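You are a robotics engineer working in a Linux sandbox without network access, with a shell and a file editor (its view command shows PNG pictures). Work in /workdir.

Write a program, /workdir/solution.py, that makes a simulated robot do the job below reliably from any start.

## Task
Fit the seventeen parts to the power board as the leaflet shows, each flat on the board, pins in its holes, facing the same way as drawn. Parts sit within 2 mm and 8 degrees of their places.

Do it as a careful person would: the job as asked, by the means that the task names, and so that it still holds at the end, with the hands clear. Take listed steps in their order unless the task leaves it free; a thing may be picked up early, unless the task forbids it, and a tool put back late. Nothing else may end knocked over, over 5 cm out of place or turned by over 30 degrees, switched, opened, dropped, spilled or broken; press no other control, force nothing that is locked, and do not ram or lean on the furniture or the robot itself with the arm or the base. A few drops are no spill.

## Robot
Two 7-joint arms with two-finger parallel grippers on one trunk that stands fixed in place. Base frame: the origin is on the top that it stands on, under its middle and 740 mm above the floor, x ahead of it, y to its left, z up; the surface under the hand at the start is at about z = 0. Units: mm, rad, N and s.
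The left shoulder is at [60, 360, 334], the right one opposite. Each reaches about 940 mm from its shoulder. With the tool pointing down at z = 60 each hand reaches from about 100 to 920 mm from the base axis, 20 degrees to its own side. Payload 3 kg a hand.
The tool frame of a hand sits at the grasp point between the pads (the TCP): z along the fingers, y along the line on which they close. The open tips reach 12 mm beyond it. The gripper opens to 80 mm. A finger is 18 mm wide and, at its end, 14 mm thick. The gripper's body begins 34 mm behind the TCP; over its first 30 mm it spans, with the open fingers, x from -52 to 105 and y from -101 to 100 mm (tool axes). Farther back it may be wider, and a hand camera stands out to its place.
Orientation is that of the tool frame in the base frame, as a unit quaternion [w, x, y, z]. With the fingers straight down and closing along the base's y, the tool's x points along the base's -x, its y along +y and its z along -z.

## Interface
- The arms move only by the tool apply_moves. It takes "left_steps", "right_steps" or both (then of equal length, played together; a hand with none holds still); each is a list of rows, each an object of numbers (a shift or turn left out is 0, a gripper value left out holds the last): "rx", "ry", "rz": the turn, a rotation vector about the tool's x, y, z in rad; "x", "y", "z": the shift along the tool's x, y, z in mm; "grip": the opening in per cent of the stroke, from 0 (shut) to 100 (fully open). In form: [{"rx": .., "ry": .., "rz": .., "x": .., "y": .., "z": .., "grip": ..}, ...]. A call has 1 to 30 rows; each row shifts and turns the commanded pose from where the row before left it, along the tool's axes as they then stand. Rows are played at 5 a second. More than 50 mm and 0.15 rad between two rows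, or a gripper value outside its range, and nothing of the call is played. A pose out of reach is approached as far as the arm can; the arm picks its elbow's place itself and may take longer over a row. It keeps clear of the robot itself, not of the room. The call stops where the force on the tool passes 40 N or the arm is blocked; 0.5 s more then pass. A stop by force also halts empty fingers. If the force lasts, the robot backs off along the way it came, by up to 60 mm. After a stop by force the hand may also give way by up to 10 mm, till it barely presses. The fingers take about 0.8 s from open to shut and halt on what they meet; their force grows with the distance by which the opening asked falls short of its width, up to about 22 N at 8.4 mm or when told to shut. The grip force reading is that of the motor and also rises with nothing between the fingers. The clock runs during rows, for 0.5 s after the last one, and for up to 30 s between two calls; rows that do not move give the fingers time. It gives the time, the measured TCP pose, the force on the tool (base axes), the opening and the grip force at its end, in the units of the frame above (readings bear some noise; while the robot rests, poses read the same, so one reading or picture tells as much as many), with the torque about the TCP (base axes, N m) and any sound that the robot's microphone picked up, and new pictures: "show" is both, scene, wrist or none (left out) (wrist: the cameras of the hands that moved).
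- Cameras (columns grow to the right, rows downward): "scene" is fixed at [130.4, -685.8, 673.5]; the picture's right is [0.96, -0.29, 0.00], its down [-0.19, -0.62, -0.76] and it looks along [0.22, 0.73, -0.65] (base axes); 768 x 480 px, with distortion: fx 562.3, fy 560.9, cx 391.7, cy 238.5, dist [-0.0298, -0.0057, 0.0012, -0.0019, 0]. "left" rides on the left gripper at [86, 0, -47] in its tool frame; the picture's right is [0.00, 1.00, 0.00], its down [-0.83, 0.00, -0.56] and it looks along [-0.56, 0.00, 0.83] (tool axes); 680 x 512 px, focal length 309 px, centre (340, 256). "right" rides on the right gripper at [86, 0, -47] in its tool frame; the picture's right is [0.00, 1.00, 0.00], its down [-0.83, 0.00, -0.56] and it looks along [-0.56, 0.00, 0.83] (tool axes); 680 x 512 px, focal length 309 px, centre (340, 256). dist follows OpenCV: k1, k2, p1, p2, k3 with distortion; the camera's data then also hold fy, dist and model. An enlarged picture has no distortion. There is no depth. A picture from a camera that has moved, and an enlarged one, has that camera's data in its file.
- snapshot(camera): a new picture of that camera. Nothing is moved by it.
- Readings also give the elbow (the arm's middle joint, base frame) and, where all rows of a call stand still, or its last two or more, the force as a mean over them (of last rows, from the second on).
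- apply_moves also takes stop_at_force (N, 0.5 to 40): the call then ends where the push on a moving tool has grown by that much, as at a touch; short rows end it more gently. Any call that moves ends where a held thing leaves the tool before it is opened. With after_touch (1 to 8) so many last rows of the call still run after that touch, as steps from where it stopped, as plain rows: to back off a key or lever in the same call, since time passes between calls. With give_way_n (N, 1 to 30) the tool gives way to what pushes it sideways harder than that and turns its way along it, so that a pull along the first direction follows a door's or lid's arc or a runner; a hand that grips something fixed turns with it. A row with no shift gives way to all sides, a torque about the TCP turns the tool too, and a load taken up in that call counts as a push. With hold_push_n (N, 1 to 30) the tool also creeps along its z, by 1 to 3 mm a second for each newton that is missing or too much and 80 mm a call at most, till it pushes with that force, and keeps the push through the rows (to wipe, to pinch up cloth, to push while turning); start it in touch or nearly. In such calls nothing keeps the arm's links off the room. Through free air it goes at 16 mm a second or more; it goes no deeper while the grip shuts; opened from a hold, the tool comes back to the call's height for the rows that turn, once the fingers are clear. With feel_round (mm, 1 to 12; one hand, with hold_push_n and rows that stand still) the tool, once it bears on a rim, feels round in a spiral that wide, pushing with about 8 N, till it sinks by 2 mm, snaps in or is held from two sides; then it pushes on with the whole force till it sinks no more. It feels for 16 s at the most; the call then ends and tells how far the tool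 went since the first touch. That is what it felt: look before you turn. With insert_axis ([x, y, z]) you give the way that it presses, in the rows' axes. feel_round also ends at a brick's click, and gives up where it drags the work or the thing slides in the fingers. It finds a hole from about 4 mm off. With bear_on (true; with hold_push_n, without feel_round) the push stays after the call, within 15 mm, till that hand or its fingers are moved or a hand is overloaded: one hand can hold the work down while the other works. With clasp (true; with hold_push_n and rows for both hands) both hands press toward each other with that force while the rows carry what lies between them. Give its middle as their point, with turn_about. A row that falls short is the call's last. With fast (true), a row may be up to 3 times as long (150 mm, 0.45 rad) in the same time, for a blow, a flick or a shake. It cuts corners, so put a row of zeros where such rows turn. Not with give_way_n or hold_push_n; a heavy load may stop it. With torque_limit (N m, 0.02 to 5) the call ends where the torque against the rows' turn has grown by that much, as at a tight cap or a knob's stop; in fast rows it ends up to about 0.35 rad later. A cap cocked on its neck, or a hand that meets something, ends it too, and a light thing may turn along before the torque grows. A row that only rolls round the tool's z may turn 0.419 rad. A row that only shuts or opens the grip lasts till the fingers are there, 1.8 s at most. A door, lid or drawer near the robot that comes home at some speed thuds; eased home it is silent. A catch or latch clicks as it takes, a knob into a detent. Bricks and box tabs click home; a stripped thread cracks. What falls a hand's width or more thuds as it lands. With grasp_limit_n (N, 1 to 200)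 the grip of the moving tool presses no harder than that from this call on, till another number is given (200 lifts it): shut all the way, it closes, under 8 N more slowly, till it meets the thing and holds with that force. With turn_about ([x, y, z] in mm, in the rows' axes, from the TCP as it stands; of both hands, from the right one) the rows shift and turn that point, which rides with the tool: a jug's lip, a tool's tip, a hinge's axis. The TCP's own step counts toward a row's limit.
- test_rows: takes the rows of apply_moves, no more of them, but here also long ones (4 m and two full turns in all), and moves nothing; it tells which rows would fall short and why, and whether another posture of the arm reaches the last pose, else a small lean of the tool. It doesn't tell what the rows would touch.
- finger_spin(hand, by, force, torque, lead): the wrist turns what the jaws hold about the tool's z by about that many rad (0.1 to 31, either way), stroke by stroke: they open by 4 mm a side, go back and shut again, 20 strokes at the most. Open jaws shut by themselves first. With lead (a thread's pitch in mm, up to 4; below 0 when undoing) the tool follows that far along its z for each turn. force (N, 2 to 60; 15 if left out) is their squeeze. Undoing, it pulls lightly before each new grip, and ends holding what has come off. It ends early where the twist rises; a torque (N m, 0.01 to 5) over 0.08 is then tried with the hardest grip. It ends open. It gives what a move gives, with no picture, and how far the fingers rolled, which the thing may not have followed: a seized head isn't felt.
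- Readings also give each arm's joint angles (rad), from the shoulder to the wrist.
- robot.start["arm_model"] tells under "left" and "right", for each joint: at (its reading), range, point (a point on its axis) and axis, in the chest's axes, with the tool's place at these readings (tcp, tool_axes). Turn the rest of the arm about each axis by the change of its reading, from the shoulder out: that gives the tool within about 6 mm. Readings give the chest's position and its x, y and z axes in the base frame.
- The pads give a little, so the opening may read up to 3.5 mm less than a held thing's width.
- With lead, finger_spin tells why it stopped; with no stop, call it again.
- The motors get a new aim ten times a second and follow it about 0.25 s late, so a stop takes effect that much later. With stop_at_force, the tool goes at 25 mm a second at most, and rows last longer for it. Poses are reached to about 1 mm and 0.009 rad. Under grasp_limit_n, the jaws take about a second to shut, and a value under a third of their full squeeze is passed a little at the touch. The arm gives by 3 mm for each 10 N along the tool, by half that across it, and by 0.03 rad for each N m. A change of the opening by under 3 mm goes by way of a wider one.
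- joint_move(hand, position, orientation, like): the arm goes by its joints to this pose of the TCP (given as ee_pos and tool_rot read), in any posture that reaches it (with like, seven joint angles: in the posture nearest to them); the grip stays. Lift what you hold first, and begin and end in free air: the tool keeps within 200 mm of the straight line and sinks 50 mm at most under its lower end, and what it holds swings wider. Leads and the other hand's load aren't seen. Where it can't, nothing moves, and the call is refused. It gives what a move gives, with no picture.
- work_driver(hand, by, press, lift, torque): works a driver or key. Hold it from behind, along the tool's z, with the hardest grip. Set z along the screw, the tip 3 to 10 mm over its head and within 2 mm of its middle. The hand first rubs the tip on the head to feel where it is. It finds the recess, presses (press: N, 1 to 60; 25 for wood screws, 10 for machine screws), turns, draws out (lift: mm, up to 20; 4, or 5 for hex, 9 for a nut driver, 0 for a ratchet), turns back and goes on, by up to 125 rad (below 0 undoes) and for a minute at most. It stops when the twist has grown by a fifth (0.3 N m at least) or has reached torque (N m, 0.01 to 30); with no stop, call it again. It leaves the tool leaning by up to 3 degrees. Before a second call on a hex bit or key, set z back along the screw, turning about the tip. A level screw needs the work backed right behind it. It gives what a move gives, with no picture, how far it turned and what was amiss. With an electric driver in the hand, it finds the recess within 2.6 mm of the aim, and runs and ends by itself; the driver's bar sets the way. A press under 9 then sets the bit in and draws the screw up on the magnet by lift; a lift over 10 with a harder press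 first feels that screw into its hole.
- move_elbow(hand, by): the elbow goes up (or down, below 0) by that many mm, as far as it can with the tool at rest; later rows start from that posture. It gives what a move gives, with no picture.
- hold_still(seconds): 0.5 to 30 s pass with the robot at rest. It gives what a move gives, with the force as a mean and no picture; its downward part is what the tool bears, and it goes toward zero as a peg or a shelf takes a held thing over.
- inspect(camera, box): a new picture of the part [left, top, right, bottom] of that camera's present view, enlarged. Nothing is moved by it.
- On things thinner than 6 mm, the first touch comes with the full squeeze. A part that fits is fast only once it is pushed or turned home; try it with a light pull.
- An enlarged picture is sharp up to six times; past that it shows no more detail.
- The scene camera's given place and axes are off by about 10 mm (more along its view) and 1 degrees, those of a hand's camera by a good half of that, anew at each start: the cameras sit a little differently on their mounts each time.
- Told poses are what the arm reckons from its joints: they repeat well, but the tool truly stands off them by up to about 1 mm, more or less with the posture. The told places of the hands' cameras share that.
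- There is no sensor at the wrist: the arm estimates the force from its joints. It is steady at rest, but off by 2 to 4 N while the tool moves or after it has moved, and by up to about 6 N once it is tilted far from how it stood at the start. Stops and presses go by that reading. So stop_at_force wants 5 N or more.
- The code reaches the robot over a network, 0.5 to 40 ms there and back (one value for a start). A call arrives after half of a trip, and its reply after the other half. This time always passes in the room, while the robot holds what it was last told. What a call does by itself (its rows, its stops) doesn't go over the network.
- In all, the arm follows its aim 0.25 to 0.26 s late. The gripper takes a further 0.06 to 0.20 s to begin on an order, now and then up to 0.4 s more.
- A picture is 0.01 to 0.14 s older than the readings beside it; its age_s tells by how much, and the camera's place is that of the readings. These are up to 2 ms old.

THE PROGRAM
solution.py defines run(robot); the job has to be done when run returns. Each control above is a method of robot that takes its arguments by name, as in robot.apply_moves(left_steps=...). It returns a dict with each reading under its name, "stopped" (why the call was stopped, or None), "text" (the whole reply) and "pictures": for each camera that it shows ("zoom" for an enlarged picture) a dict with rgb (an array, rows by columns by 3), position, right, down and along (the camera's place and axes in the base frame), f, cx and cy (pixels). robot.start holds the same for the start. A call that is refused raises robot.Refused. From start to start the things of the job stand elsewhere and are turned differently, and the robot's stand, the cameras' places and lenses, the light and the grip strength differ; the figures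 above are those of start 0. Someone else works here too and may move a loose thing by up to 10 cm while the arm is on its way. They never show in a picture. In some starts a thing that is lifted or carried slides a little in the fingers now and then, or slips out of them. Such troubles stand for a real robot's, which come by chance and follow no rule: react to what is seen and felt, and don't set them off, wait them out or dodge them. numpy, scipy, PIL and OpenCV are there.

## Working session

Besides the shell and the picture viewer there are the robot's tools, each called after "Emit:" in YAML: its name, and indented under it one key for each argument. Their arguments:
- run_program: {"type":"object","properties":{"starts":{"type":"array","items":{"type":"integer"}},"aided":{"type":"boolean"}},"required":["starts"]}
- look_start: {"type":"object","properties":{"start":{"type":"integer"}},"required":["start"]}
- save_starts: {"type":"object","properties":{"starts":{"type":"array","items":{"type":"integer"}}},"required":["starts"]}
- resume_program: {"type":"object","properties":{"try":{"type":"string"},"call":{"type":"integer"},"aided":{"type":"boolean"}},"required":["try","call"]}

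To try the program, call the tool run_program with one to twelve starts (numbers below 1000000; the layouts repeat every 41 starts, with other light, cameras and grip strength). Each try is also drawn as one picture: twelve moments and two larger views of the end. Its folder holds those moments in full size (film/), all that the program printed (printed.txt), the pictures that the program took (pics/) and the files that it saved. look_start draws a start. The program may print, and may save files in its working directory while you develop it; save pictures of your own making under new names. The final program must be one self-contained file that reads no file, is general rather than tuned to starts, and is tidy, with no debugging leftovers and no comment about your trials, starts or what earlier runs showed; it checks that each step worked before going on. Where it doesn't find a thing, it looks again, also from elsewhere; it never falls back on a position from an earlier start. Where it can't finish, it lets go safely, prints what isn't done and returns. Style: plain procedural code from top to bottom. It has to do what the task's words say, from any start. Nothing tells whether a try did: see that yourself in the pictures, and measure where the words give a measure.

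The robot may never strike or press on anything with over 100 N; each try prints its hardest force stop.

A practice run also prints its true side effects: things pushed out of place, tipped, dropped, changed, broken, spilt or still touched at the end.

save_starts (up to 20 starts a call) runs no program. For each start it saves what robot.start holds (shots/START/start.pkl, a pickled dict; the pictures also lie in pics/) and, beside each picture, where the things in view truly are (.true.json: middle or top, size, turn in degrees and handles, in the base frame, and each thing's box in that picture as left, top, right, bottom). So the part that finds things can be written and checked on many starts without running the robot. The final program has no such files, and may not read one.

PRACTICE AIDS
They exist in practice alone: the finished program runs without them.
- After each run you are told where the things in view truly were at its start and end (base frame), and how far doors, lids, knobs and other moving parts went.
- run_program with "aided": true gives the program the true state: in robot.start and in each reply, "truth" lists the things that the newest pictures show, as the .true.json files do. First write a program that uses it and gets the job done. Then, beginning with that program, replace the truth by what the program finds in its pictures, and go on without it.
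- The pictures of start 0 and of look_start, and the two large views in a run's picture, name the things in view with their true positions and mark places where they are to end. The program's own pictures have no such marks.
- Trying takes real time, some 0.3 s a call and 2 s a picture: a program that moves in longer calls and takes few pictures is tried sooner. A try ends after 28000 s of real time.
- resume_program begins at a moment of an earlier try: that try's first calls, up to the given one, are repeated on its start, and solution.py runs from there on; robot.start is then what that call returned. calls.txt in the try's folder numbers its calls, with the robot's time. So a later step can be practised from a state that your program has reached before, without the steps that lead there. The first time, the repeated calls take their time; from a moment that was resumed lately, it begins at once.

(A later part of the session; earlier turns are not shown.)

```bash
cd /workdir; cat src/60_plan.py src/80_run.py
```

```text
# ---------------------------------------------------------------- planning a move of a part

def faces(axis, xs, ys, zs):
    """A pair of faces for the fingers, across that axis of a box: their pose (y closes) and their half sizes."""
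    pose, half, _ = box(xs, ys, zs)
    turn = [spin(2, np.pi / 2), np.eye(4), spin(0, np.pi / 2)][axis]
    return pose @ turn, np.abs(half @ turn[:3, :3])


def outer_faces(kind, axis):
    width, depth, height = SIZES[kind]
    depth = 5 if kind in ROUND_KINDS and axis == 0 else depth
    return faces(axis, (-width / 2, width / 2), (-depth / 2, depth / 2), (-PIN_LENGTH * (axis == 2), height))


GRIPS = {kind: [outer_faces(kind, axis) for axis in ((0,) if kind in ROUND_KINDS else (0, 1))] for kind in PINS}
GRIPS["choke"] = [faces(0, (-11.5, 11.5), (-6, 6), (10, 19)), faces(1, (-9, 9), (-6.5, 6.5), (8, 24))]
GRIPS["transformer"] = [faces(0, (-17.3, 17.3), (-6, 6), (7, 31)), faces(1, (-10, 10), (-12.7, 12.7), (10, 27))]
GRIPS["heat sink"][1:] = [faces(1, (8 * side, 17.5 * side), (-6.9, 6.9), (0, 37.8)) for side in (1, -1)]
FACE_POINTS = grid(np.linspace(-0.85, 0.85, 7), [0], np.linspace(-0.85, 0.85, 7))
PAD_CORNERS = grid((-PAD_HALF_WIDTH, PAD_HALF_WIDTH), [0], [PAD_TIP])
MOVE_COST = 7.0
SET_DOWN_TILTS = (-34 * DEGREE, 48 * DEGREE)


def moves_left(up):
    """How many moves a part still needs if its own z axis points up by that much: standing, lying or on its head."""
    return 1 if up > 0.75 else 2 if up > -0.75 else 3


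def seats(hand, place):
    """The poses in which a part sits rightly at its place, as that arm reckons."""
    kind, x, y = place
    return cell.boards[hand] @ frame((x, y, 0)) @ spin(2, [0.0] if kind in POLAR_KINDS else [0, np.pi])


def ways_to_hold(part):
    """The ways to turn the tool to a pair of the part's faces; in some, the closing fingers turn the part a little."""
    kind, level = part.kind, levelled(part.kind, part.pose)
    grips = [(*grip, 0.0) for grip in GRIPS[kind]] + [(*outer_faces(kind, 2), 3.0)]
    squared = [part.pose] + [level] * bool(apart(level, part.pose)[1] > 0.1)
    if kind in ROUND_KINDS:
        rolls = spin(2, np.arctan2(-part.pose[2, 0], part.pose[2, 1]) + np.radians(np.arange(0, 180, 20)))
        grips[:1] = [(roll @ grips[0][0], *grips[0][1:]) for roll in rolls]
    if kind not in ROUND_KINDS or abs(level[2, 2]) < 0.5:
        squared += list(nudged(kind, level, np.outer((-0.5, -0.25, 0.25, 0.5), np.eye(6)[5])))
    turns = (spin(2, [0, np.pi])[:, None] @ spin(1, np.radians(np.arange(0, 360, 5)))).reshape(-1, 4, 4)
    body = apply(part.pose, np.vstack([cell.models[kind].body, [(*pin, -PIN_LENGTH) for pin in PINS[kind]]]))
    ways = []
    for (face, half, cost), held in itertools.product(grips, squared):
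        skew, picks = apart(held, part.pose)[1], held @ face @ turns
        across = (body - picks[0, :3, 3]) @ picks[0, :3, 1]
        slope = abs(picks[0, 2, 1])
        usable = (picks[:, 2, 2] < -0.56) & (slope < 0.6) & ((skew < 0.01) | (np.arange(len(turns)) % 3 == 0))
        ways += [SimpleNamespace(held=held, grasp=face @ turn, width=2 * half[1], span=2 * np.abs(across).max(),
                                 patch=(FACE_POINTS * half) @ turn[:3, :3], area=4 * half[0] * half[2],
                                 cost=cost + 5 * skew + 2 * slope + 1.5 * (1 + pick[2, 2]))
                 for turn, pick in zip(turns[usable], picks[usable])]
    return ways


def ways_to_end(kind, way):
    """The ways to set a part that is held so on the foam: which side is up, and how the tool leans."""
    ends = []
    tilt = np.arctan2(*-way.grasp[np.abs(way.grasp[:3, 1]).argmin() if abs(way.grasp[2, 1]) > 0.5 else 2, [0, 2]])
    for tilt in (np.arange(4) * np.pi / 2 - tilt + np.pi) % (2 * np.pi) - np.pi:
        ahead, across, down = (way.grasp @ spin(1, -tilt))[:3, :3].T
        base, breadth, height = np.abs([ahead, across, down]) ** 2 @ SIZES[kind]
        lean = abs(tilt - np.clip(tilt, *SET_DOWN_TILTS)) / np.arctan2(base, height)
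        cost = MOVE_COST * moves_left(-down[2]) + 6 * lean ** 2 + 0.3 * height / min(base, breadth) * (down[2] > -0.5)
        if lean < 0.7:
            ends.append(SimpleNamespace(**{**vars(way), "cost": way.cost + cost}, up=-down,
                                        tilt=np.clip(tilt, *SET_DOWN_TILTS)))
    return ends


def release_poses(kind, grasps, tilt):
    """The tool poses that set a part down at the origin, and how far it then still has to sink."""
    poses = np.tile(FINGERS_DOWN @ spin(1, tilt), (len(grasps), 1, 1))
    parts = poses @ inverse(grasps)
    bottoms = apply(parts, cell.models[kind].body)[..., 2].min(1)
    lowest = np.minimum(bottoms, apply(poses[0], PAD_CORNERS)[:, 2].min() - 1.0)
    poses[:, :3, 3] = -np.c_[apply(parts, MIDDLES[kind])[:, :2], lowest]
    return poses, bottoms - lowest


def way_out(pose):
    """The most upward direction in which the fingers slide off what is between them."""
    return unit(np.eye(3)[2] - pose[2, 1] * pose[:3, 1])


def crowding(poses, opening, width, boxes):
    """A cost for how near the hand comes to the boxes in each pose; infinite where it would touch."""
    riders = hand_boxes(opening, width)
    fingers, body = box_gaps(poses, riders[:6], boxes, 4.0), box_gaps(poses, riders[6:], boxes, 9.0)
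    costs = 0.06 * ((4 - fingers) ** 2).sum(1) + 0.025 * ((9 - body) ** 2).sum(1)
    return np.where((fingers.min(1) > 0.3) & (body.min(1) > 1.5), costs, np.inf)


def place_pads(part, plan, boxes, seat):
    """Slides the planned grasp over the faces to where it holds best and stays clear, and adds what that costs."""
    pick = plan.held @ plan.grasp
    shifts, out = grid(np.arange(-12, 12.1, 1.5), [0], np.arange(-27, 7, 1.5)), way_out(pick)
    tips = apply(pick, PAD_CORNERS)[:, 2].min() - abs(pick[2, 1]) * (plan.span / 2 + 17) + shifts @ pick[2, :3]
    rises = np.maximum(ground_at(middle_of(part))[0] + 1.5 - tips, 0) / out[2]
    shifts = (shifts + np.outer(rises, out @ pick[:3, :3]))[rises < 2]
    patch, grasps = plan.patch - shifts[:, None], plan.grasp @ frame(shifts)
    depth = np.minimum(PAD_HALF_WIDTH - np.abs(patch[..., 0]), np.minimum(PAD_TIP - patch[..., 2], patch[..., 2] - PAD_BACK))
    touch = np.clip(depth / 2.5, 0, 1) + 1e-6
    area = touch.mean(1) * plan.area
    lever = apply(plan.grasp, touch @ plan.patch / touch.sum(1)[:, None]) - MIDDLES[part.kind]
    costs = np.where(area > min(14, 0.2 * plan.area), 30 / area + 0.03 * length(lever), np.inf)
    if plan.up is None:
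        costs += 0.12 * length(lever[:, :2]) + 0.2 * np.maximum(4 - apply(grasps, PAD_CORNERS)[..., 2].min(1), 0)
    else:
        sinks = release_poses(part.kind, grasps, plan.tilt)[1]
        costs += np.where(sinks < 4, 0.25 * sinks + 0.08 * sinks ** 2, np.inf)
    best = np.inf
    for batch in np.split(np.argsort(costs)[:np.isfinite(costs).sum()], [8, 40]):
        if len(batch) and costs[batch[0]] + 0.4 < best:
            totals = costs[batch] + crowding(plan.held @ grasps[batch], plan.span + 4.5, plan.width, boxes)
            if plan.up is None:
                totals += crowding(seat @ grasps[batch], plan.width + 4, plan.width, boxes)
            if totals.min() < best:
                best, plan.grasp = totals.min(), grasps[batch[totals.argmin()]]
    above = frame(np.outer((12, 25, 40), out)) @ plan.held @ plan.grasp
    plan.cost += best if best < np.inf and np.isfinite(crowding(above, plan.span + 4.5, plan.width, boxes)).all() else np.inf


def find_spot(hand, part, plan, boxes, takers):
    """Chooses where on the foam the part is set down, so that one of the takers can pick it up from there."""
    release = release_poses(part.kind, plan.grasp[None], plan.tilt)[0][0]
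    onward = (release @ inverse(plan.grasp))[:3, 2 if abs(plan.up[2]) < 0.5 else 1]
    again = frame((0, 0, 17), (0, 0, np.arctan2(onward[1], onward[0]))) @ FINGERS_DOWN
    again, takers = (again, takers) if plan.up[2] > 0.5 else (again @ spin(1, 45 * DEGREE), HANDS)
    choices = grid(range(-54, 55, 18), range(-54, 55, 18), [FOAM_TOP], [0], [0], np.radians(range(0, 360, 30)))
    spots = np.concatenate([pad.pose @ frame(choices[:, :3], choices[:, 3:]) for pad in cell.fixtures[1:3]])
    room = point_gaps(spots[:, :3, 3] + (0, 0, 8), [own for own in boxes if own[0][2, 3] > 15]).min(1)
    room -= length(SIZES[part.kind]) / 2
    shift, turn = apart(spots @ release, plan.held @ plan.grasp)
    costs = shift / 300 + 0.3 * turn + np.maximum(45 - room, 0) / 12 + np.tile(length(choices[:, :2]), 2) / 100
    costs += np.maximum(400 - length(spots[:, :2, 3] - (60, 360 * SIDE[hand])), 0) / 100
    spots = spots[np.argsort(costs + 100 * (room < 12))[:(room >= 12).sum()]]
    for batch in np.array_split(spots, len(spots) // 50 + 1) if len(spots) else []:
        costs = sum(crowding(batch @ pose, plan.span + 14, plan.width, boxes) for pose in (release, again))
        batch, costs = batch[np.isfinite(costs)], costs[np.isfinite(costs)]
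        if len(batch):
            costs += postures(hand, batch @ release, boxes, plan.joints)[1]
            costs += np.min([postures(taker, batch @ again, boxes)[1] for taker in takers], 0)
            if np.isfinite(costs.min()):
                return batch[costs.argmin()]
    return None


def plan_move(hand, part, place):
    """The best next move of the part with that hand: onto its place if there is one and that works, else to the foam."""
    kind, boxes, ways = part.kind, obstacles(part), ways_to_hold(part)
    joints, efforts = postures(hand, np.array([frame((0, 0, 8)) @ way.held @ way.grasp for way in ways]), boxes)
    for way, own, effort in zip(ways, joints, efforts):
        way.joints, way.cost = own, way.cost + 0.5 * effort
        way.cost += sum(3 * np.exp(-(apart(way.held @ way.grasp, pose)[1] / 0.4) ** 2) for pose in part.setbacks)
    ways = [way for way in ways if way.cost < np.inf]
    plans, takers, seat = [end for way in ways for end in ways_to_end(kind, way)], HANDS, None
    if place:
        seat, upright = seats(hand, place)[0], frame((0, 0, 20)) @ spin(2, np.arange(4) * np.pi / 2) @ FINGERS_DOWN
        takers = [taker for taker in HANDS if np.isfinite(postures(taker, seat @ upright, boxes)[1]).sum() > 1] or HANDS
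        # The buzzer's turn shows only by its pins, and the camera sees those only from low down.
        wanted = spin(1, 25 * DEGREE * (kind == "buzzer"))[:3, 2]
        leans = np.array([np.arccos(np.clip(-way.grasp[2, :3] @ wanted, -1, 1)) for way in ways])
        direct = np.nonzero(leans < (3 if kind == "buzzer" else 26) * DEGREE)[0]
        if len(direct):
            goals = np.concatenate([seats(hand, place) @ ways[index].grasp for index in direct])
            efforts = postures(hand, goals, boxes)[1].reshape(len(direct), -1).min(1)
            plans += [SimpleNamespace(**{**vars(ways[index]), "cost": ways[index].cost + cost}, up=None)
                      for index, cost in zip(direct, 0.5 * efforts + 3 * leans[direct])]
    filled = []
    for plan in sorted(plans, key=lambda plan: plan.cost) + [SimpleNamespace(cost=np.inf)]:
        while filled and filled[0].cost < plan.cost + 1.0:
            best = filled.pop(0)
            best.spot = None if best.up is None else find_spot(hand, part, best, boxes, takers)
            if best.up is None or best.spot is not None:
                return best
        if plan.cost < np.inf:
            place_pads(part, plan, boxes, seat)
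            filled = sorted(filled + [plan], key=lambda plan: plan.cost)
    return None


# ---------------------------------------------------------------- the job

def is_filled(place):
    return any(part.place == place for part in cell.parts)


def fill(place):
    """Works on the parts of the place's kind until one of them sits there; tells whether that happened."""
    for _ in range(12):
        loose = [part for part in cell.parts if not part.place]
        own = sorted((part for part in loose if part.kind == place[0]),
                     key=lambda part: moves_left(part.pose[2, 2]) + 0.6 * len(part.setbacks) - part.pose[2, 3] / 100)
        if not own:
            survey()
        elif not any(move_part(part, place) for part in own):
            near = sorted(loose, key=lambda part: length(middle_of(part) - middle_of(own[0])))[1:4]
            any(move_part(part, None) for part in near if length(middle_of(part) - middle_of(own[0])) < 60)
        if is_filled(place):
            return True
    return False


def run(robot):
    vars(cell).update(robot=robot, reading=robot.start, wall=610, fixtures=[], parts=[], refuted=[], tints={}, boards={},
                      load=dict.fromkeys(HANDS), mounts=dict.fromkeys(HANDS, CAMERA_MOUNT),
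                      models={kind: build_model(kind) for kind in SOLIDS}, random=np.random.default_rng(0))
    cell.aim = {hand: tool(hand) for hand in HANDS}
    if set_up():
        survey()
        for place in PLACES:
            fill(place)
    for hand in HANDS:
        park(hand)
    left = [f"{kind} at ({x}, {y})" for kind, x, y in PLACES if not is_filled((kind, x, y))]
    print("Not fitted: " + ", ".join(left) if left else "All seventeen parts are fitted.")
```

```bash
cd /workdir; cat src/70_handle.py; cat dev/dbg.py dev/mk.sh
```

```text
# ---------------------------------------------------------------- handling the parts

def raised(pose, height):
    return frame(way_out(pose) * height) @ pose


def touch_down(hand, goal, step=5.0):
    """Moves the tool slowly to the goal, stopping at a touch; tells how far short of it the tool ends."""
    slide(hand, goal, step, stop_at_force=7)
    return apart(tool(hand), goal)[0]


def hover(hand, goal, part, before=None):
    """Takes the tool through free air to a pose near the part's work."""
    joints, effort = postures(hand, goal[None], obstacles(part), before)
    return bool(np.isfinite(effort[0])) and go(hand, joints[0])


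def widest_opening(pose, span, boxes):
    """How far the fingers may open round a part there while they keep about as far off other things as off it."""
    def gaps(margin):
        return box_gaps(np.array([pose, raised(pose, 12)]), finger_boxes(span + 2 * margin), boxes).min(0)

    roomy = [margin for margin in (3, 4, 5.5, 7) if np.all(gaps(margin) > np.minimum(gaps(2.2) - 0.3, 0.6 * margin))]
    return span + 2 * max(roomy, default=2.2)


def glance(hand, part, pose):
    """A fine view of a part near the fingers, taken from where the hand is."""
    point = apply(pose, MIDDLES[part.kind])
    return prepare(take_picture(hand, point, 85), all_but(part), point, 40, 0.3)


def quality_of(kind, pose, views):
    return np.divide(*agreement(kind, pose[None], views, 3))[0]


def pick_up(hand, part, plan):
    """Grips the part as planned and lifts it; tells whether the hand holds it."""
    pick = plan.held @ plan.grasp
    set_grip(hand, widest_opening(pick, plan.span, obstacles(part)))
    if not hover(hand, raised(pick, 38), part, plan.joints):
        return False
    view = glance(hand, part, part.pose)
    seen = polish(part.kind, part.pose, [view], (0.3, 0.3, 0.1, 0.003, 0.003, 0.01), (4, 3, 2, 1.5, 1))
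    shift = apply(seen, MIDDLES[part.kind]) - middle_of(part)
    if quality_of(part.kind, seen, [view]) < 0.2 - 0.1 * len(part.setbacks) or length(shift) > 3.5:
        return False
    pick = frame(shift) @ pick
    if touch_down(hand, pick) < 3:
        if cell.reading["stopped"]:
            slide(hand, raised(tool(hand), 1.2))
        part.in_hand = inverse(tool(hand)) @ pick @ inverse(plan.grasp)
        part.in_hand[1, 3] = inverse(plan.grasp)[1, 3]
        set_grip(hand, 0)
        if abs(width_of(hand) + 1 - plan.width) < 3:
            cell.load[hand], part.views, part.width = part, [], width_of(hand)
            slide(hand, frame((0, 0, 12)) @ cell.aim[hand], 6)
            slide(hand, frame((0, 0, 28)) @ cell.aim[hand], 14)
            return still_holds(hand)
        set_grip(hand, max(widest_opening(pick, plan.span, obstacles(part)), width_of(hand) + 5))
    slide(hand, raised(pick, 45), 12)
    look_again(middle_of(part))
    return False


def still_holds(hand):
    """Tells whether the part is still between the fingers; if it is not, looks for it."""
    part = cell.load[hand]
    if width_of(hand) > 4 and not cell.reading["stopped"]:
        return True
    set_grip(hand, 0)
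    if width_of(hand) > 4:
        return True
    cell.load[hand], part.pose = None, frame((*tool(hand)[:2, 3], 0))
    look_again(middle_of(part))
    return False


def measure_hold(hand):
    """Finds from a picture how the part sits in the fingers; it may have slid or turned there."""
    part = cell.load[hand]
    kind, view = part.kind, glance(hand, part, tool(hand) @ part.in_hand)
    view.tool = np.eye(4)
    slides = grid(range(-8, 9, 2), [0], range(-8, 9, 2), [0], np.radians(range(-30, 31, 6)), [0])
    slid = search(kind, nudged(kind, part.in_hand, slides), [view], np.array([1.5, 0.5, 1.5, 0, 0.1, 0]), False)[0]
    poses = [polish(kind, pose, [view], (slack, 0.2, slack, 0.002, slack / 30, 0.002))
             for pose, slack in ((part.in_hand, 0.25), (slid, 3.0))]
    qualities = [quality_of(kind, pose, [view]) for pose in poses]
    moved = qualities[1] > qualities[0] + 0.08
    part.in_hand, part.views = poses[int(moved)], [view] + part.views * (not moved)
    if kind in ROUND_KINDS:
        poses = part.in_hand @ spin(2, np.radians(np.arange(-90, 90, 3) if kind == "buzzer" else np.arange(-12, 13, 2)))
        part.in_hand = poses[agreement(kind, poses, part.views, 3)[0].argmax()]
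    return view.picture


def let_go(hand):
    """Opens the fingers as far as there is room, and lifts them off the part."""
    part, pose = cell.load[hand], tool(hand)
    set_grip(hand, widest_opening(pose, width_of(hand) + 1, obstacles(part)))
    cell.load[hand], part.pose = None, pose @ part.in_hand
    slide(hand, raised(pose, 36), 9)


def set_down(hand, plan):
    """Sets the held part down at the planned spot on the foam, or at another one; tells whether it did."""
    part = cell.load[hand]
    goal = plan.spot @ release_poses(part.kind, inverse(part.in_hand)[None], plan.tilt)[0][0]
    if not hover(hand, raised(goal, 22), part) or not still_holds(hand):
        return False
    touch_down(hand, goal)
    let_go(hand)
    part.pose, part.setbacks = lowered(part.kind, levelled(part.kind, part.pose)[None])[0], []
    return True


def put_aside(hand):
    """Gets rid of the part that the hand holds: on the foam if that can be reached, else on what is below it."""
    part = cell.load[hand]
    way = SimpleNamespace(held=tool(hand) @ part.in_hand, grasp=inverse(part.in_hand), width=width_of(hand),
                          span=width_of(hand), cost=0.0, joints=joints_of(hand))
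    for plan in sorted(ways_to_end(part.kind, way), key=lambda plan: plan.cost) * 2:
        if not still_holds(hand):
            return
        plan.spot = find_spot(hand, part, plan, obstacles(part), HANDS)
        if plan.spot is not None and set_down(hand, plan):
            return
    touch_down(hand, frame((0, 0, -tool(hand)[2, 3])) @ tool(hand))
    let_go(hand)


def board_shift(picture, board):
    """How far the holes in the picture lie from where the arm reckons them, across the line of sight."""
    holes, spots = find_holes(picture, board, 2.5)
    if not len(holes):
        return np.zeros(3)
    sights, offsets = unit(rays(picture, spots)), apply(board, holes) - camera_of(picture)[:3, 3]
    return np.median(sights * (sights * offsets).sum(1, keepdims=True) - offsets, 0)


def press(hand, force, **options):
    """Pushes the held part down with that force."""
    down = (-tool(hand)[2, :3]).tolist()
    cell.reading = cell.robot.apply_moves(**{hand + "_steps": [{"z": 0.0}] * 4}, hold_push_n=force, insert_axis=down,
                                          **options)
    cell.aim[hand] = tool(hand)


def insert(hand, place):
    """Lines the held part up over its holes and presses it home; tells whether it went in."""
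    part = cell.load[hand]
    measure_hold(hand)
    goals = seats(hand, place) @ inverse(part.in_hand)
    efforts = postures(hand, goals, obstacles(part))[1]
    efforts[box_gaps(goals, hand_boxes(width_of(hand) + 4), obstacles(part)).min(1) < -0.5] = np.inf
    seat = seats(hand, place)[efforts.argmin()]
    if np.isinf(efforts.min()) or not hover(hand, frame((0, 0, 32)) @ goals[efforts.argmin()], part):
        return False
    for twist in np.radians((0, 0, 10, -10, 20, -20) if part.kind == "buzzer" else (0, 0, 0)):
        touch_down(hand, frame((0, 0, 14)) @ seat @ inverse(part.in_hand))
        if not still_holds(hand):
            return False
        shift = board_shift(measure_hold(hand), cell.boards[hand])
        goal = frame(shift) @ seat @ spin(2, twist) @ inverse(part.in_hand)
        touch_down(hand, frame((0, 0, 7)) @ goal, 3)
        lag = np.clip((goal - tool(hand))[:2, 3], -1, 1)
        touch_down(hand, frame((*lag, -1)) @ goal, 1)
        if tool(hand)[2, 3] - goal[2, 3] > 2:
            press(hand, 12, feel_round=3)
        if tool(hand)[2, 3] - goal[2, 3] < 2:
            press(hand, 14)
            return True
        slide(hand, frame((0, 0, 20)) @ tool(hand), 5)
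    return False


def is_seated(kind, seat, views):
    """Whether the views show a part of that kind flat in its seat and facing the right way."""
    pose = polish(kind, seat, views, (0.5, 0.5, 0.1 * len(views), 0.02, 0.02, 0.02))
    distance, angle = mismatch(kind, pose, seat)
    quality, turned = (quality_of(kind, pose @ spin(2, turn), views) for turn in (0, np.pi))
    return distance < 2 and angle < 6 * DEGREE and quality > 0.15 and quality > turned - 0.04


def move_part(part, place):
    """Takes a part one move nearer to sitting at its place, or to the foam; tells whether there was a way to."""
    options = []
    for hand in hands_for(middle_of(part)):
        plan = plan_move(hand, part, place)
        options += [(plan.cost, hand)] if plan else []
        if plan and plan.cost < MOVE_COST * (moves_left(part.pose[2, 2]) - 0.3):
            break
    hand = min(options)[1] if options else hands_for(middle_of(part))[0]
    if not examine(hand, part):
        return True
    plan = plan_move(hand, part, place)
    if plan is None:
        return False
    part.setbacks.append(plan.held @ plan.grasp)
    if not pick_up(hand, part, plan):
        return True
    if plan.up is not None:
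        set_down(hand, plan)
    elif insert(hand, place):
        let_go(hand)
        seat = seats(hand, place)[0]
        if is_seated(part.kind, seat, [glance(hand, part, seat)]) or check_place(part, place):
            part.pose, part.place = seat, place
    if cell.load[hand] is not None:
        put_aside(hand)
    return True


def check_place(part, place):
    """Looks closely at a part that should sit at its place, and tells whether it does."""
    hand = hands_for(middle_of(part))[0]
    if not examine(hand, part):
        return False
    distance, angle = mismatch(part.kind, part.pose, seats(hand, place)[0])
    return distance < 2.2 and angle < 7 * DEGREE



# ---- development layer
import pickle, time, os
np.set_printoptions(suppress=True, precision=1, linewidth=170)
cv2.setNumThreads(1)
class _Stop(BaseException): pass
_LIMIT=[1500];_LOG=[];_TAG=['x'];_TRUTH=[[]]
def dbg(*a):
    with open('dbg.txt','a') as f: print(f"[{cell.reading['clock']:.0f}|{time.process_time():.0f}|{len(_LOG)}]",*a,file=f)
_take=take_picture
def take_picture(hand,point=None,span=0.0):
    p=_take(hand,point,span);n=len(_LOG);p.number=n
    cv2.imwrite(f'v{n:03d}.png',p.rgb[:,:,::-1],[cv2.IMWRITE_PNG_COMPRESSION,1])
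    _LOG.append(dict(tag=_TAG[0],hand=hand,cam=dict(f=p.focal,cx=p.centre[0]+.5,cy=p.centre[1]+.5),file=f'v{n:03d}.png',tool=p.tool,width=p.opening,point=point,span=span,truth=_TRUTH[0],
        parts=[SimpleNamespace(kind=t.kind,pose=t.pose.copy(),doubt=t.doubt) for t in cell.parts]))
    _save()
    return p
def _save():
    pickle.dump(_LOG,open('log.pkl','wb'))
    pickle.dump({k:getattr(cell,k) for k in('mounts','tints','boards','fixtures','wall','unknown')},open('cell.pkl','wb'))
class _Spy:
    def __init__(s,r): s.r=r;s.Refused=r.Refused;s.start=r.start;s.n=0
    def __getattr__(s,name):
        def f(**k):
            s.n+=1
            if cell.reading['clock']>_LIMIT[0]: raise _Stop()
            try: r=getattr(s.r,name)(**k)
            except s.Refused as e:
                dbg('REFUSED',s.n,name,str(e)[:60],k.get('hand'),'hand' in k and np.round(joints_of(k['hand']),2).tolist(),np.round(k.get('like',0),2).tolist(),np.round(k.get('position',0)).tolist());raise
            if r.get('truth'): _TRUTH[0]=r['truth']
            if r.get('stopped') and 'stop_at_force' not in k: dbg('STOPPED',s.n,name,str(r['stopped'])[:200])
            return r
        return f
_settle=settle
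def settle(hand,goal):
    ok=_settle(hand,goal)
    if not ok and not cell.reading['stopped']: dbg('SHORT',cell.robot.n,hand,np.round(apart(tool(hand),goal),2).tolist(),goal[:3,3],np.round(joints_of(hand),2).tolist(),[l[:200] for l in cell.reading['text'].split('\n') if not l.startswith(('left','right','chest','clock','stops so'))])
    return ok
def pdesc(p):
    if p is None: return 'None'
    k=p.held@p.grasp
    return f"{'INS' if p.up is None else 'up%d'%moves_left(p.up[2])} c{p.cost:.1f} w{p.width:.0f}/{p.span:.0f} tilt{np.degrees(np.arcsin(k[2,0])):.0f},{np.degrees(np.arcsin(k[2,1])):.0f}"+('' if p.up is None else f" >{np.degrees(p.tilt):.0f} lean{np.degrees(np.arccos(min(1,(FINGERS_DOWN@spin(1,p.tilt)@inverse(p.grasp))[2,:3]@p.up))):.0f}")
#--
def _d(t,pose=None):
    pose=t.pose if pose is None else pose
    return f"{t.kind[:6]}{apply(pose,MIDDLES[t.kind]).round().astype(int).tolist()}t{np.degrees(np.arccos(np.clip(pose[2,2],-1,1))):.0f}y{np.degrees(np.arctan2(pose[1,0],pose[0,0])):.0f}"
def _delta(kind,a,b): return np.r_[apply(a,MIDDLES[kind])-apply(b,MIDDLES[kind]),np.degrees(turn_of(a@inverse(b)))].round(1).tolist()
def _wrap(name,after,before=None):
    f=globals()[name]
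    def g(*a,**k):
        old=_TAG[0];_TAG[0]=name;pre=before(*a) if before else None
        r=f(*a,**k);_TAG[0]=old
        m=after(r,pre,*a)
        if m is not None: dbg(name,m)
        return r
    globals()[name]=g
_FIT=[None];_Q=[]
_wrap('fit_part',lambda r,p,*a:_FIT.__setitem__(0,r))
_wrap('quality_of',lambda r,p,*a:_Q.append(round(float(r),2)))
_wrap('survey',lambda r,p:f"{len(cell.parts)} missing {[k for k in PINS if missing(k)]} weak {[(_d(t),round(float(t.quality),2)) for t in cell.parts if t.quality<.3]}")
_wrap('look_again',lambda r,p,pt:f"{pt.round()} {len(cell.parts)} new {[_d(t) for t in cell.parts if not any(t is o for o in p)]}",lambda pt:list(cell.parts))
_wrap('examine',lambda r,p,h,t:f"{r} {h[0]} {_d(t)} q{_FIT[0].quality:.2f} l{_FIT[0].lead:.0f} moved {np.round(mismatch(t.kind,t.pose,p)*np.array([1,57.3])).tolist()}",lambda h,t:t.pose.copy())
_wrap('pick_up',lambda r,p,h,t,pl:f"{r} #{p} {pdesc(pl)} q{_Q} w{width_of(h)}",lambda *a:(_Q.clear(),cell.robot.n)[1])
_wrap('measure_hold',lambda r,p,h:f"{_Q} {_delta(cell.load[h].kind,cell.load[h].in_hand,p)} holes {board_shift(r,cell.boards[h])}",lambda h:(_Q.clear(),cell.load[h].in_hand.copy())[1])
_wrap('touch_down',lambda r,p,h,g,*a:f"{(tool(h)-g)[:3,3]} F{cell.reading[h+'_contact_force']} {str(cell.reading['stopped'])[:50]}" if cell.reading['stopped'] or a==(1,) else None)
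_wrap('press',lambda r,p,h,f:f"{f} {(tool(h)-p)[:3,3]} F{cell.reading[h+'_contact_force']} {str(cell.reading['stopped'] or '')[:90]} h{(inverse(cell.boards[h])@tool(h)@cell.load[h].in_hand)[2,3]:.1f}",lambda h,f:tool(h))
_wrap('set_down',lambda r,p,h,pl:f"{r} {_d(p)}",lambda h,pl:cell.load[h])
_wrap('put_aside',lambda r,p,h:_d(p),lambda h:cell.load[h])
_wrap('insert',lambda r,p,h,pl:None if r else 'FAILED')
_wrap('is_seated',lambda r,p,k,s,v:f"{r} {_Q}",lambda *a:_Q.clear())
_wrap('fill',lambda r,p,pl:f"==== {r} {pl}")
_wrap('find_way',lambda r,p,h,e:None if r is not None else f"NONE {h} {np.round(joints_of(h),2).tolist()} {np.round(e,2).tolist()} {tool(h)[:3,3]} {links(h,e)[6,:3,3]}")
_run=run
def run(robot):
    try: _run(_Spy(robot))
    except _Stop: print('limit')
    print(round(cell.reading['clock']),round(time.process_time()),len(_LOG))
#!/bin/bash
cd /workdir; cat src/*.py > solution.py; [ "$1" = final ] || cat dev/dbg.py $1 >> solution.py; python3 -c "import ast;ast.parse(open('solution.py').read())"; wc -l solution.py
```

```bash
cd /workdir; cat dev/lib.py dev/t6.py dev/t5.py dev/mont.py; head -c 1500 runs/011_start1/calls.txt; echo; grep -n -E "press|touch_down|measure_hold" runs/011_start*/dbg.txt | cut -c1-220 | head -30
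```

```text
import glob,sys,os,pickle,time,json
os.environ.setdefault('OMP_NUM_THREADS','1');os.environ.setdefault('OPENBLAS_NUM_THREADS','1')
for _f in sorted(glob.glob('/workdir/src/*.py')): exec(compile(open(_f).read(),_f,'exec'))
cv2.setNumThreads(1)
sys.path.insert(0,'/workdir/dev')
from mont import mont
np.set_printoptions(suppress=True,precision=2,linewidth=170)
def init():
    cell.wall=610;cell.fixtures=[];cell.parts=[];cell.unknown=[];cell.load={h:None for h in HANDS}
    cell.mounts={h:CAMERA_MOUNT for h in HANDS};cell.tints={h:np.ones(3)*100 for h in HANDS}
    if not hasattr(cell,'models'): cell.models={k:build_model(k) for k in SOLIDS}
    cell.random=np.random.default_rng(0);map_ground()
def loadpics(run):
    out=[]
    for e in pickle.load(open(f'/workdir/runs/{run}/log.pkl','rb')):
        if e['hand'] not in HANDS: continue
        if 'r' in e: cell.reading=e['r'];e['tool']=tool(e['hand']);e['width']=width_of(e['hand'])
        c=e['cam']
        out.append(SimpleNamespace(hand=e['hand'],tool=e['tool'],opening=e['width'],focal=c['f'],centre=np.array([c['cx'],c['cy']])-.5,rgb=cv2.imread(f'/workdir/runs/{run}/'+e['file'])[:,:,::-1].copy(),tag=e['tag'],file=e['file'],e=e))
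    return out
def overlay(pic,things,point=None,reach=32,size=340,color=(255,0,255),bright=1.0):
    im=np.clip(pic.rgb[:,:,::-1]*bright,0,255).astype(np.uint8).copy();z=1;lo=np.zeros(2)
    if point is not None:
        s=pic.focal/apply(inverse(camera_of(pic)),point)[2];z=size/(2*reach*s);lo=pixels(pic,point)-reach*s
        im=cv2.warpAffine(im,np.array([[z,0,-lo[0]*z],[0,z,-lo[1]*z]]),(size,size),flags=cv2.INTER_CUBIC)
    for t in things:
        e=outline(cell.models[t.kind],apply(inverse(t.pose),camera_of(pic)[:3,3]))
        uv=np.round((pixels(pic,apply(t.pose,e[:,:3]))-lo)*z).astype(int)
        ok=(uv>=0).all(1)&(uv[:,0]<im.shape[1])&(uv[:,1]<im.shape[0]);im[uv[ok,1],uv[ok,0]]=color
    return im[::-1,::-1].copy()
def desc(t):
    c=apply(t.pose,[0,0,(SIZES[t.kind][2]-4.5)/2*(t.kind in PINS)])
    return f"{t.kind[:8]:8s} {np.round(c,1)} yaw {np.degrees(np.arctan2(t.pose[1,0],t.pose[0,0])):.1f} tilt {np.degrees(np.arccos(np.clip(t.pose[2,2],-1,1))):.1f}"+(f" s {t.score:.0f} q {t.quality:.2f} lead {t.lead:.0f}" if hasattr(t,'lead') else '')
def label(im,s):
    cv2.putText(im,s,(3,12),0,0.4,(0,255,255),1);return im
NAME={'heat sink':'heat sink','transformer':'transformer','striped relay':'relay','terminal block':'terminal block','can capacitor':'can capacitor','ring choke':'choke','film capacitor':'film capacitor','round buzzer':'buzzer','wide white socket':'white socket','small red socket':'red socket'}
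RUNS={s:f'{"009" if s in(4,9,11) else "010"}_start{s}' for s in range(12)}
def loadrun(run):
    init()
    for k,v in pickle.load(open(f'/workdir/runs/{run}/cell.pkl','rb')).items(): setattr(cell,k,v)
    cell.unknown=cell.unknown[:1];map_ground();return loadpics(run)
def errs(f,t):
    c=apply(f.pose,[0,0,(SIZES[f.kind][2]-4.5)/2]);d=c-t['centre']
    tilt=np.degrees(np.arccos(np.clip(f.pose[2,2],-1,1)))-t.get('tilt',0)
    per=360 if f.kind in POLAR_KINDS else 180
    y=(np.degrees(np.arctan2(f.pose[1,0],f.pose[0,0]))-t['yaw']+per/2)%per-per/2
    return d,tilt,(0 if f.kind=='buzzer' or abs(f.pose[2,0])>.9 else y)
def fake():
    cell.reading={'clock':0}
    for h in HANDS:
        T=links(h,PARKED)[6];x,y,z,w=Rotation.from_matrix(T[:3,:3]).as_quat()
        cell.reading.update({h+'_joint angles':PARKED,h+'_ee_pos':T[:3,3],h+'_tool_rot':[w,x,y,z],h+'_grip_width':80})
exec(open('/workdir/dev/lib.py').read())
_s=open('/workdir/dev/dbg.py').read();exec(_s[_s.index('def pdesc'):].split('\n#--')[0])
from multiprocessing import Pool
def one(s):
    loadrun(RUNS[s]);cell.parts=pickle.load(open(f'/tmp/parts{s}.pkl','rb'));fake();out=[]
    for f in cell.parts: f.setbacks=[];f.place=None
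    for pl in PLACES:
        f=[f for f in cell.parts if f.kind==pl[0] and not f.place][0];t0=time.time();r=[]
        for h in hands_for(middle_of(f)):
            p=plan_move(h,f,pl);r.append(h[0]+' '+pdesc(p))
            ideal=p is not None and (0 if p.up is None else moves_left(p.up[2]))<moves_left(f.pose[2,2])
            if ideal: break
        out.append((s,ideal,p,f"{s} {f.kind[:8]:8s} {middle_of(f).round()} t{np.degrees(np.arccos(f.pose[2,2])):.0f} {r} {time.time()-t0:.1f}s",time.time()-t0))
        f.pose=seats('left',pl)[0];f.place=pl
    return out
S=[int(a) for a in sys.argv[2:]] or range(12)
R=sum(Pool(2).map(one,S,1),[])
for r in R:
    if sys.argv[1]=='all' or not r[1]: print(r[3])
print(len(R),sum(r[1] for r in R),np.mean([r[4] for r in R]))
exec(open('/workdir/dev/lib.py').read())
from multiprocessing import Pool
def one(s):
    P=loadrun(RUNS[s]);T=[p for p in P if p.tag=='tile'];tr=[];cell.refuted=[]
    for p in P:
        if isinstance(p.tag,dict) and p.tag not in tr: tr.append(p.tag)
    t0=time.time();spot_parts(T);msg=[]
    for t in tr:
        fs=[f for f in cell.parts if f.kind==NAME[t['name']] and length(middle_of(f)-t['centre'])<15]
        if not fs: msg.append(('MISS',t['name'],t['centre']));continue
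        d,ti,y=errs(fs[0],t)
        if length(d)>3 or abs(ti)>8 or abs(y)>8: msg.append((t['name'],d.round().tolist(),round(ti),round(y),round(float(fs[0].quality),2),round(fs[0].lead)))
    w=min(cell.parts,key=lambda f:f.quality)
    print(s,len(cell.parts),round(time.time()-t0),w.kind,round(w.quality,2),msg,flush=True)
    pickle.dump(cell.parts,open(f'/tmp/parts{s}.pkl','wb'))
Pool(2).map(one,range(12),1)
import sys,cv2,numpy as np
def mont(fs,out,cols=2,scale=1,rot=False,label=True):
    ims=[]
    for f in fs:
        im=cv2.imread(f) if isinstance(f,str) else f.copy()
        if rot: im=im[::-1,::-1].copy()
        if scale!=1: im=cv2.resize(im,None,fx=scale,fy=scale,interpolation=cv2.INTER_AREA if scale<1 else cv2.INTER_CUBIC)
        if label and isinstance(f,str): cv2.putText(im,f.split('/')[-1][:-4],(4,14),0,0.5,(0,255,255),1)
        ims.append(im)
    h=max(i.shape[0] for i in ims);w=max(i.shape[1] for i in ims)
    rows=(len(ims)+cols-1)//cols
    M=np.zeros((rows*h,cols*w,3),np.uint8)
    for k,i in enumerate(ims): M[k//cols*h:k//cols*h+i.shape[0],k%cols*w:k%cols*w+i.shape[1]]=i
    cv2.imwrite(out,M)
if __name__=='__main__':
    mont(sys.argv[4:],'/tmp/m.png',int(sys.argv[1]),float(sys.argv[2]),int(sys.argv[3]))
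1 1.7 s apply_moves
2 2.4 s apply_moves
3 3.6 s apply_moves
4 5.1 s apply_moves
5 7.2 s joint_move
6 8.2 s joint_move
7 8.2 s snapshot
8 9.8 s joint_move
9 9.9 s snapshot
10 12.5 s joint_move
11 12.5 s inspect
12 15.1 s joint_move
13 15.2 s inspect
14 17.1 s joint_move
15 17.1 s inspect
16 19.7 s joint_move
17 19.7 s inspect
18 22.1 s joint_move
19 24.4 s joint_move
20 27.2 s joint_move
21 27.2 s inspect
22 29.3 s joint_move
23 29.4 s inspect
24 31.2 s joint_move
25 31.3 s inspect
26 33.8 s joint_move
27 33.9 s inspect
28 38.4 s joint_move
29 38.5 s snapshot
30 41.3 s joint_move
31 41.3 s inspect
32 42.9 s joint_move
33 42.9 s inspect
34 44.3 s joint_move
35 44.4 s inspect
36 46.6 s joint_move
37 46.7 s inspect
38 47.5 s joint_move
39 47.6 s inspect
40 48.9 s joint_move
41 48.9 s inspect
42 51.9 s joint_move
43 54.1 s joint_move
44 56.5 s joint_move
45 56.5 s inspect
46 58.6 s joint_move
47 58.6 s inspect
48 60.7 s joint_move
49 60.8 s inspect
50 62.3 s joint_move
51 62.4 s inspect
52 63.8 s joint_move
53 63.8 s inspect
54 65.2 s joint_move
55 65.2 s inspect
56 66.2 s joint_move
57 66.2 s inspect
58 67.7 s joint_move
59 67.7 s inspect
60 70.4 s joint_move
61 73.5 s joint_move
62 75.8 s joint_move
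63 75.8 s inspect
64 77.8 s joint_move
65 77.9 s inspect
66 79.2 s joint_move
67 79.2 s inspect
68 81.1 s joint_move
69 81.1 s inspect
70 82.7 s joint_move
71 82.7 s inspect
72 84.1 s joint_move
73 84.1 s inspect
74 114.2 s joint_move
75 114.2 s inspect
76 116.2 s joint_move
77 116.2
runs/011_start1/dbg.txt:4:[125|36|35] measure_hold [0.47, 0.52] [-0.1, 0.3, 0.0, -19.1, -0.1, -40.7] holes [0. 0. 0.]
runs/011_start1/dbg.txt:5:[133|36|36] measure_hold [0.4, 0.41] [0.0, 0.1, 0.1, -1.3, -0.2, -2.7] holes [-0.2 -0.2 -0.6]
runs/011_start1/dbg.txt:6:[137|36|36] touch_down [0.2 0.4 1. ] F[-0.5, 0.0, 0.7] stopped in row 9 (left hand): the force on the too
runs/011_start1/dbg.txt:7:[138|36|36] press 14 [ 0.  -0.1 -0.2] F[-3.9, 2.0, 13.2]  h-0.8
runs/011_start1/dbg.txt:22:[176|38|40] touch_down [ 0.5 -0.1 19.8] F[-0.3, 0.2, 1.8] stopped in row 25 (right hand): the force on the t
runs/011_start1/dbg.txt:26:[203|39|43] touch_down [0.  0.  1.6] F[-2.3, -0.1, 1.4] stopped in row 5 (right hand): the force on the to
runs/011_start1/dbg.txt:30:[241|41|46] touch_down [0.1 0.2 2.6] F[-0.6, 0.0, 1.6] stopped in row 5 (left hand): the force on the too
runs/011_start1/dbg.txt:34:[263|41|49] touch_down [0.4 0.8 4. ] F[0.0, -0.1, 1.7] stopped in row 5 (left hand): the force on the too
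runs/011_start1/dbg.txt:38:[286|43|53] touch_down [0.5 0.  1.9] F[0.0, -0.3, 1.8] stopped in row 5 (left hand): the force on the too
runs/011_start2/dbg.txt:4:[115|28|35] measure_hold [0.58, 0.59] [-0.5, -0.1, -0.6, -1.3, 0.8, -2.7] holes [0. 0. 0.]
runs/011_start2/dbg.txt:5:[127|29|36] measure_hold [0.43, 0.33] [-0.1, 0.1, 0.1, -0.0, -0.2, 0.0] holes [-0.4 -0.   0.8]
runs/011_start2/dbg.txt:6:[131|29|36] touch_down [ 0.6 -0.3  1. ] F[-1.7, 1.9, 4.2] None
runs/011_start2/dbg.txt:7:[132|29|36] press 14 [ 0.  -0.1 -0.1] F[-2.9, 3.1, 13.5]  h0.7
runs/011_start2/dbg.txt:13:[169|30|40] touch_down [ 1.  -0.6  3.3] F[-1.4, 0.2, 0.7] stopped in row 5 (left hand): the force on the too
runs/011_start2/dbg.txt:20:[214|32|46] touch_down [ 0.7 -0.3  3.3] F[-0.1, 1.2, 1.1] stopped in row 5 (left hand): the force on the too
runs/011_start2/dbg.txt:26:[250|34|51] touch_down [0.1 0.7 3. ] F[1.3, 2.0, -1.3] stopped in row 5 (right hand): the force on the to
runs/011_start2/dbg.txt:30:[273|35|54] touch_down [0.2 0.2 3. ] F[0.4, 2.6, 0.8] stopped in row 5 (right hand): the force on the to
runs/011_start2/dbg.txt:34:[296|36|57] touch_down [-0.2  0.6  4.7] F[1.0, 2.1, -0.4] stopped in row 5 (right hand): the force on the to
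runs/011_start2/dbg.txt:49:[359|39|66] touch_down [ 0.3 -0.2  3.7] F[0.6, 1.5, -0.1] stopped in row 5 (right hand): the force on the to
runs/011_start5/dbg.txt:4:[129|29|35] measure_hold [0.21, 0.19] [-0.4, 0.1, -0.1, -12.8, 0.8, -27.1] holes [-0.3 -0.1 -0. ]
runs/011_start5/dbg.txt:5:[134|29|36] measure_hold [0.39, 0.41] [-0.1, -0.1, 0.1, -0.0, 0.1, -0.0] holes [-0.2  0.   0.3]
runs/011_start5/dbg.txt:6:[137|29|36] touch_down [-0.9  0.5  5.4] F[1.3, 1.0, 0.3] stopped in row 7 (right hand): the force on the to
runs/011_start5/dbg.txt:8:[144|29|36] press 12 [ 0.5 -1.5 -4.7] F[0.0, 0.5, -0.1] stopped in row 4 (right hand): it sank and bears again, or is held from two sides; the com h-0.0
runs/011_start5/dbg.txt:9:[145|29|36] press 14 [0. 0. 0.] F[0.1, -1.1, 14.4]  h-0.0
```

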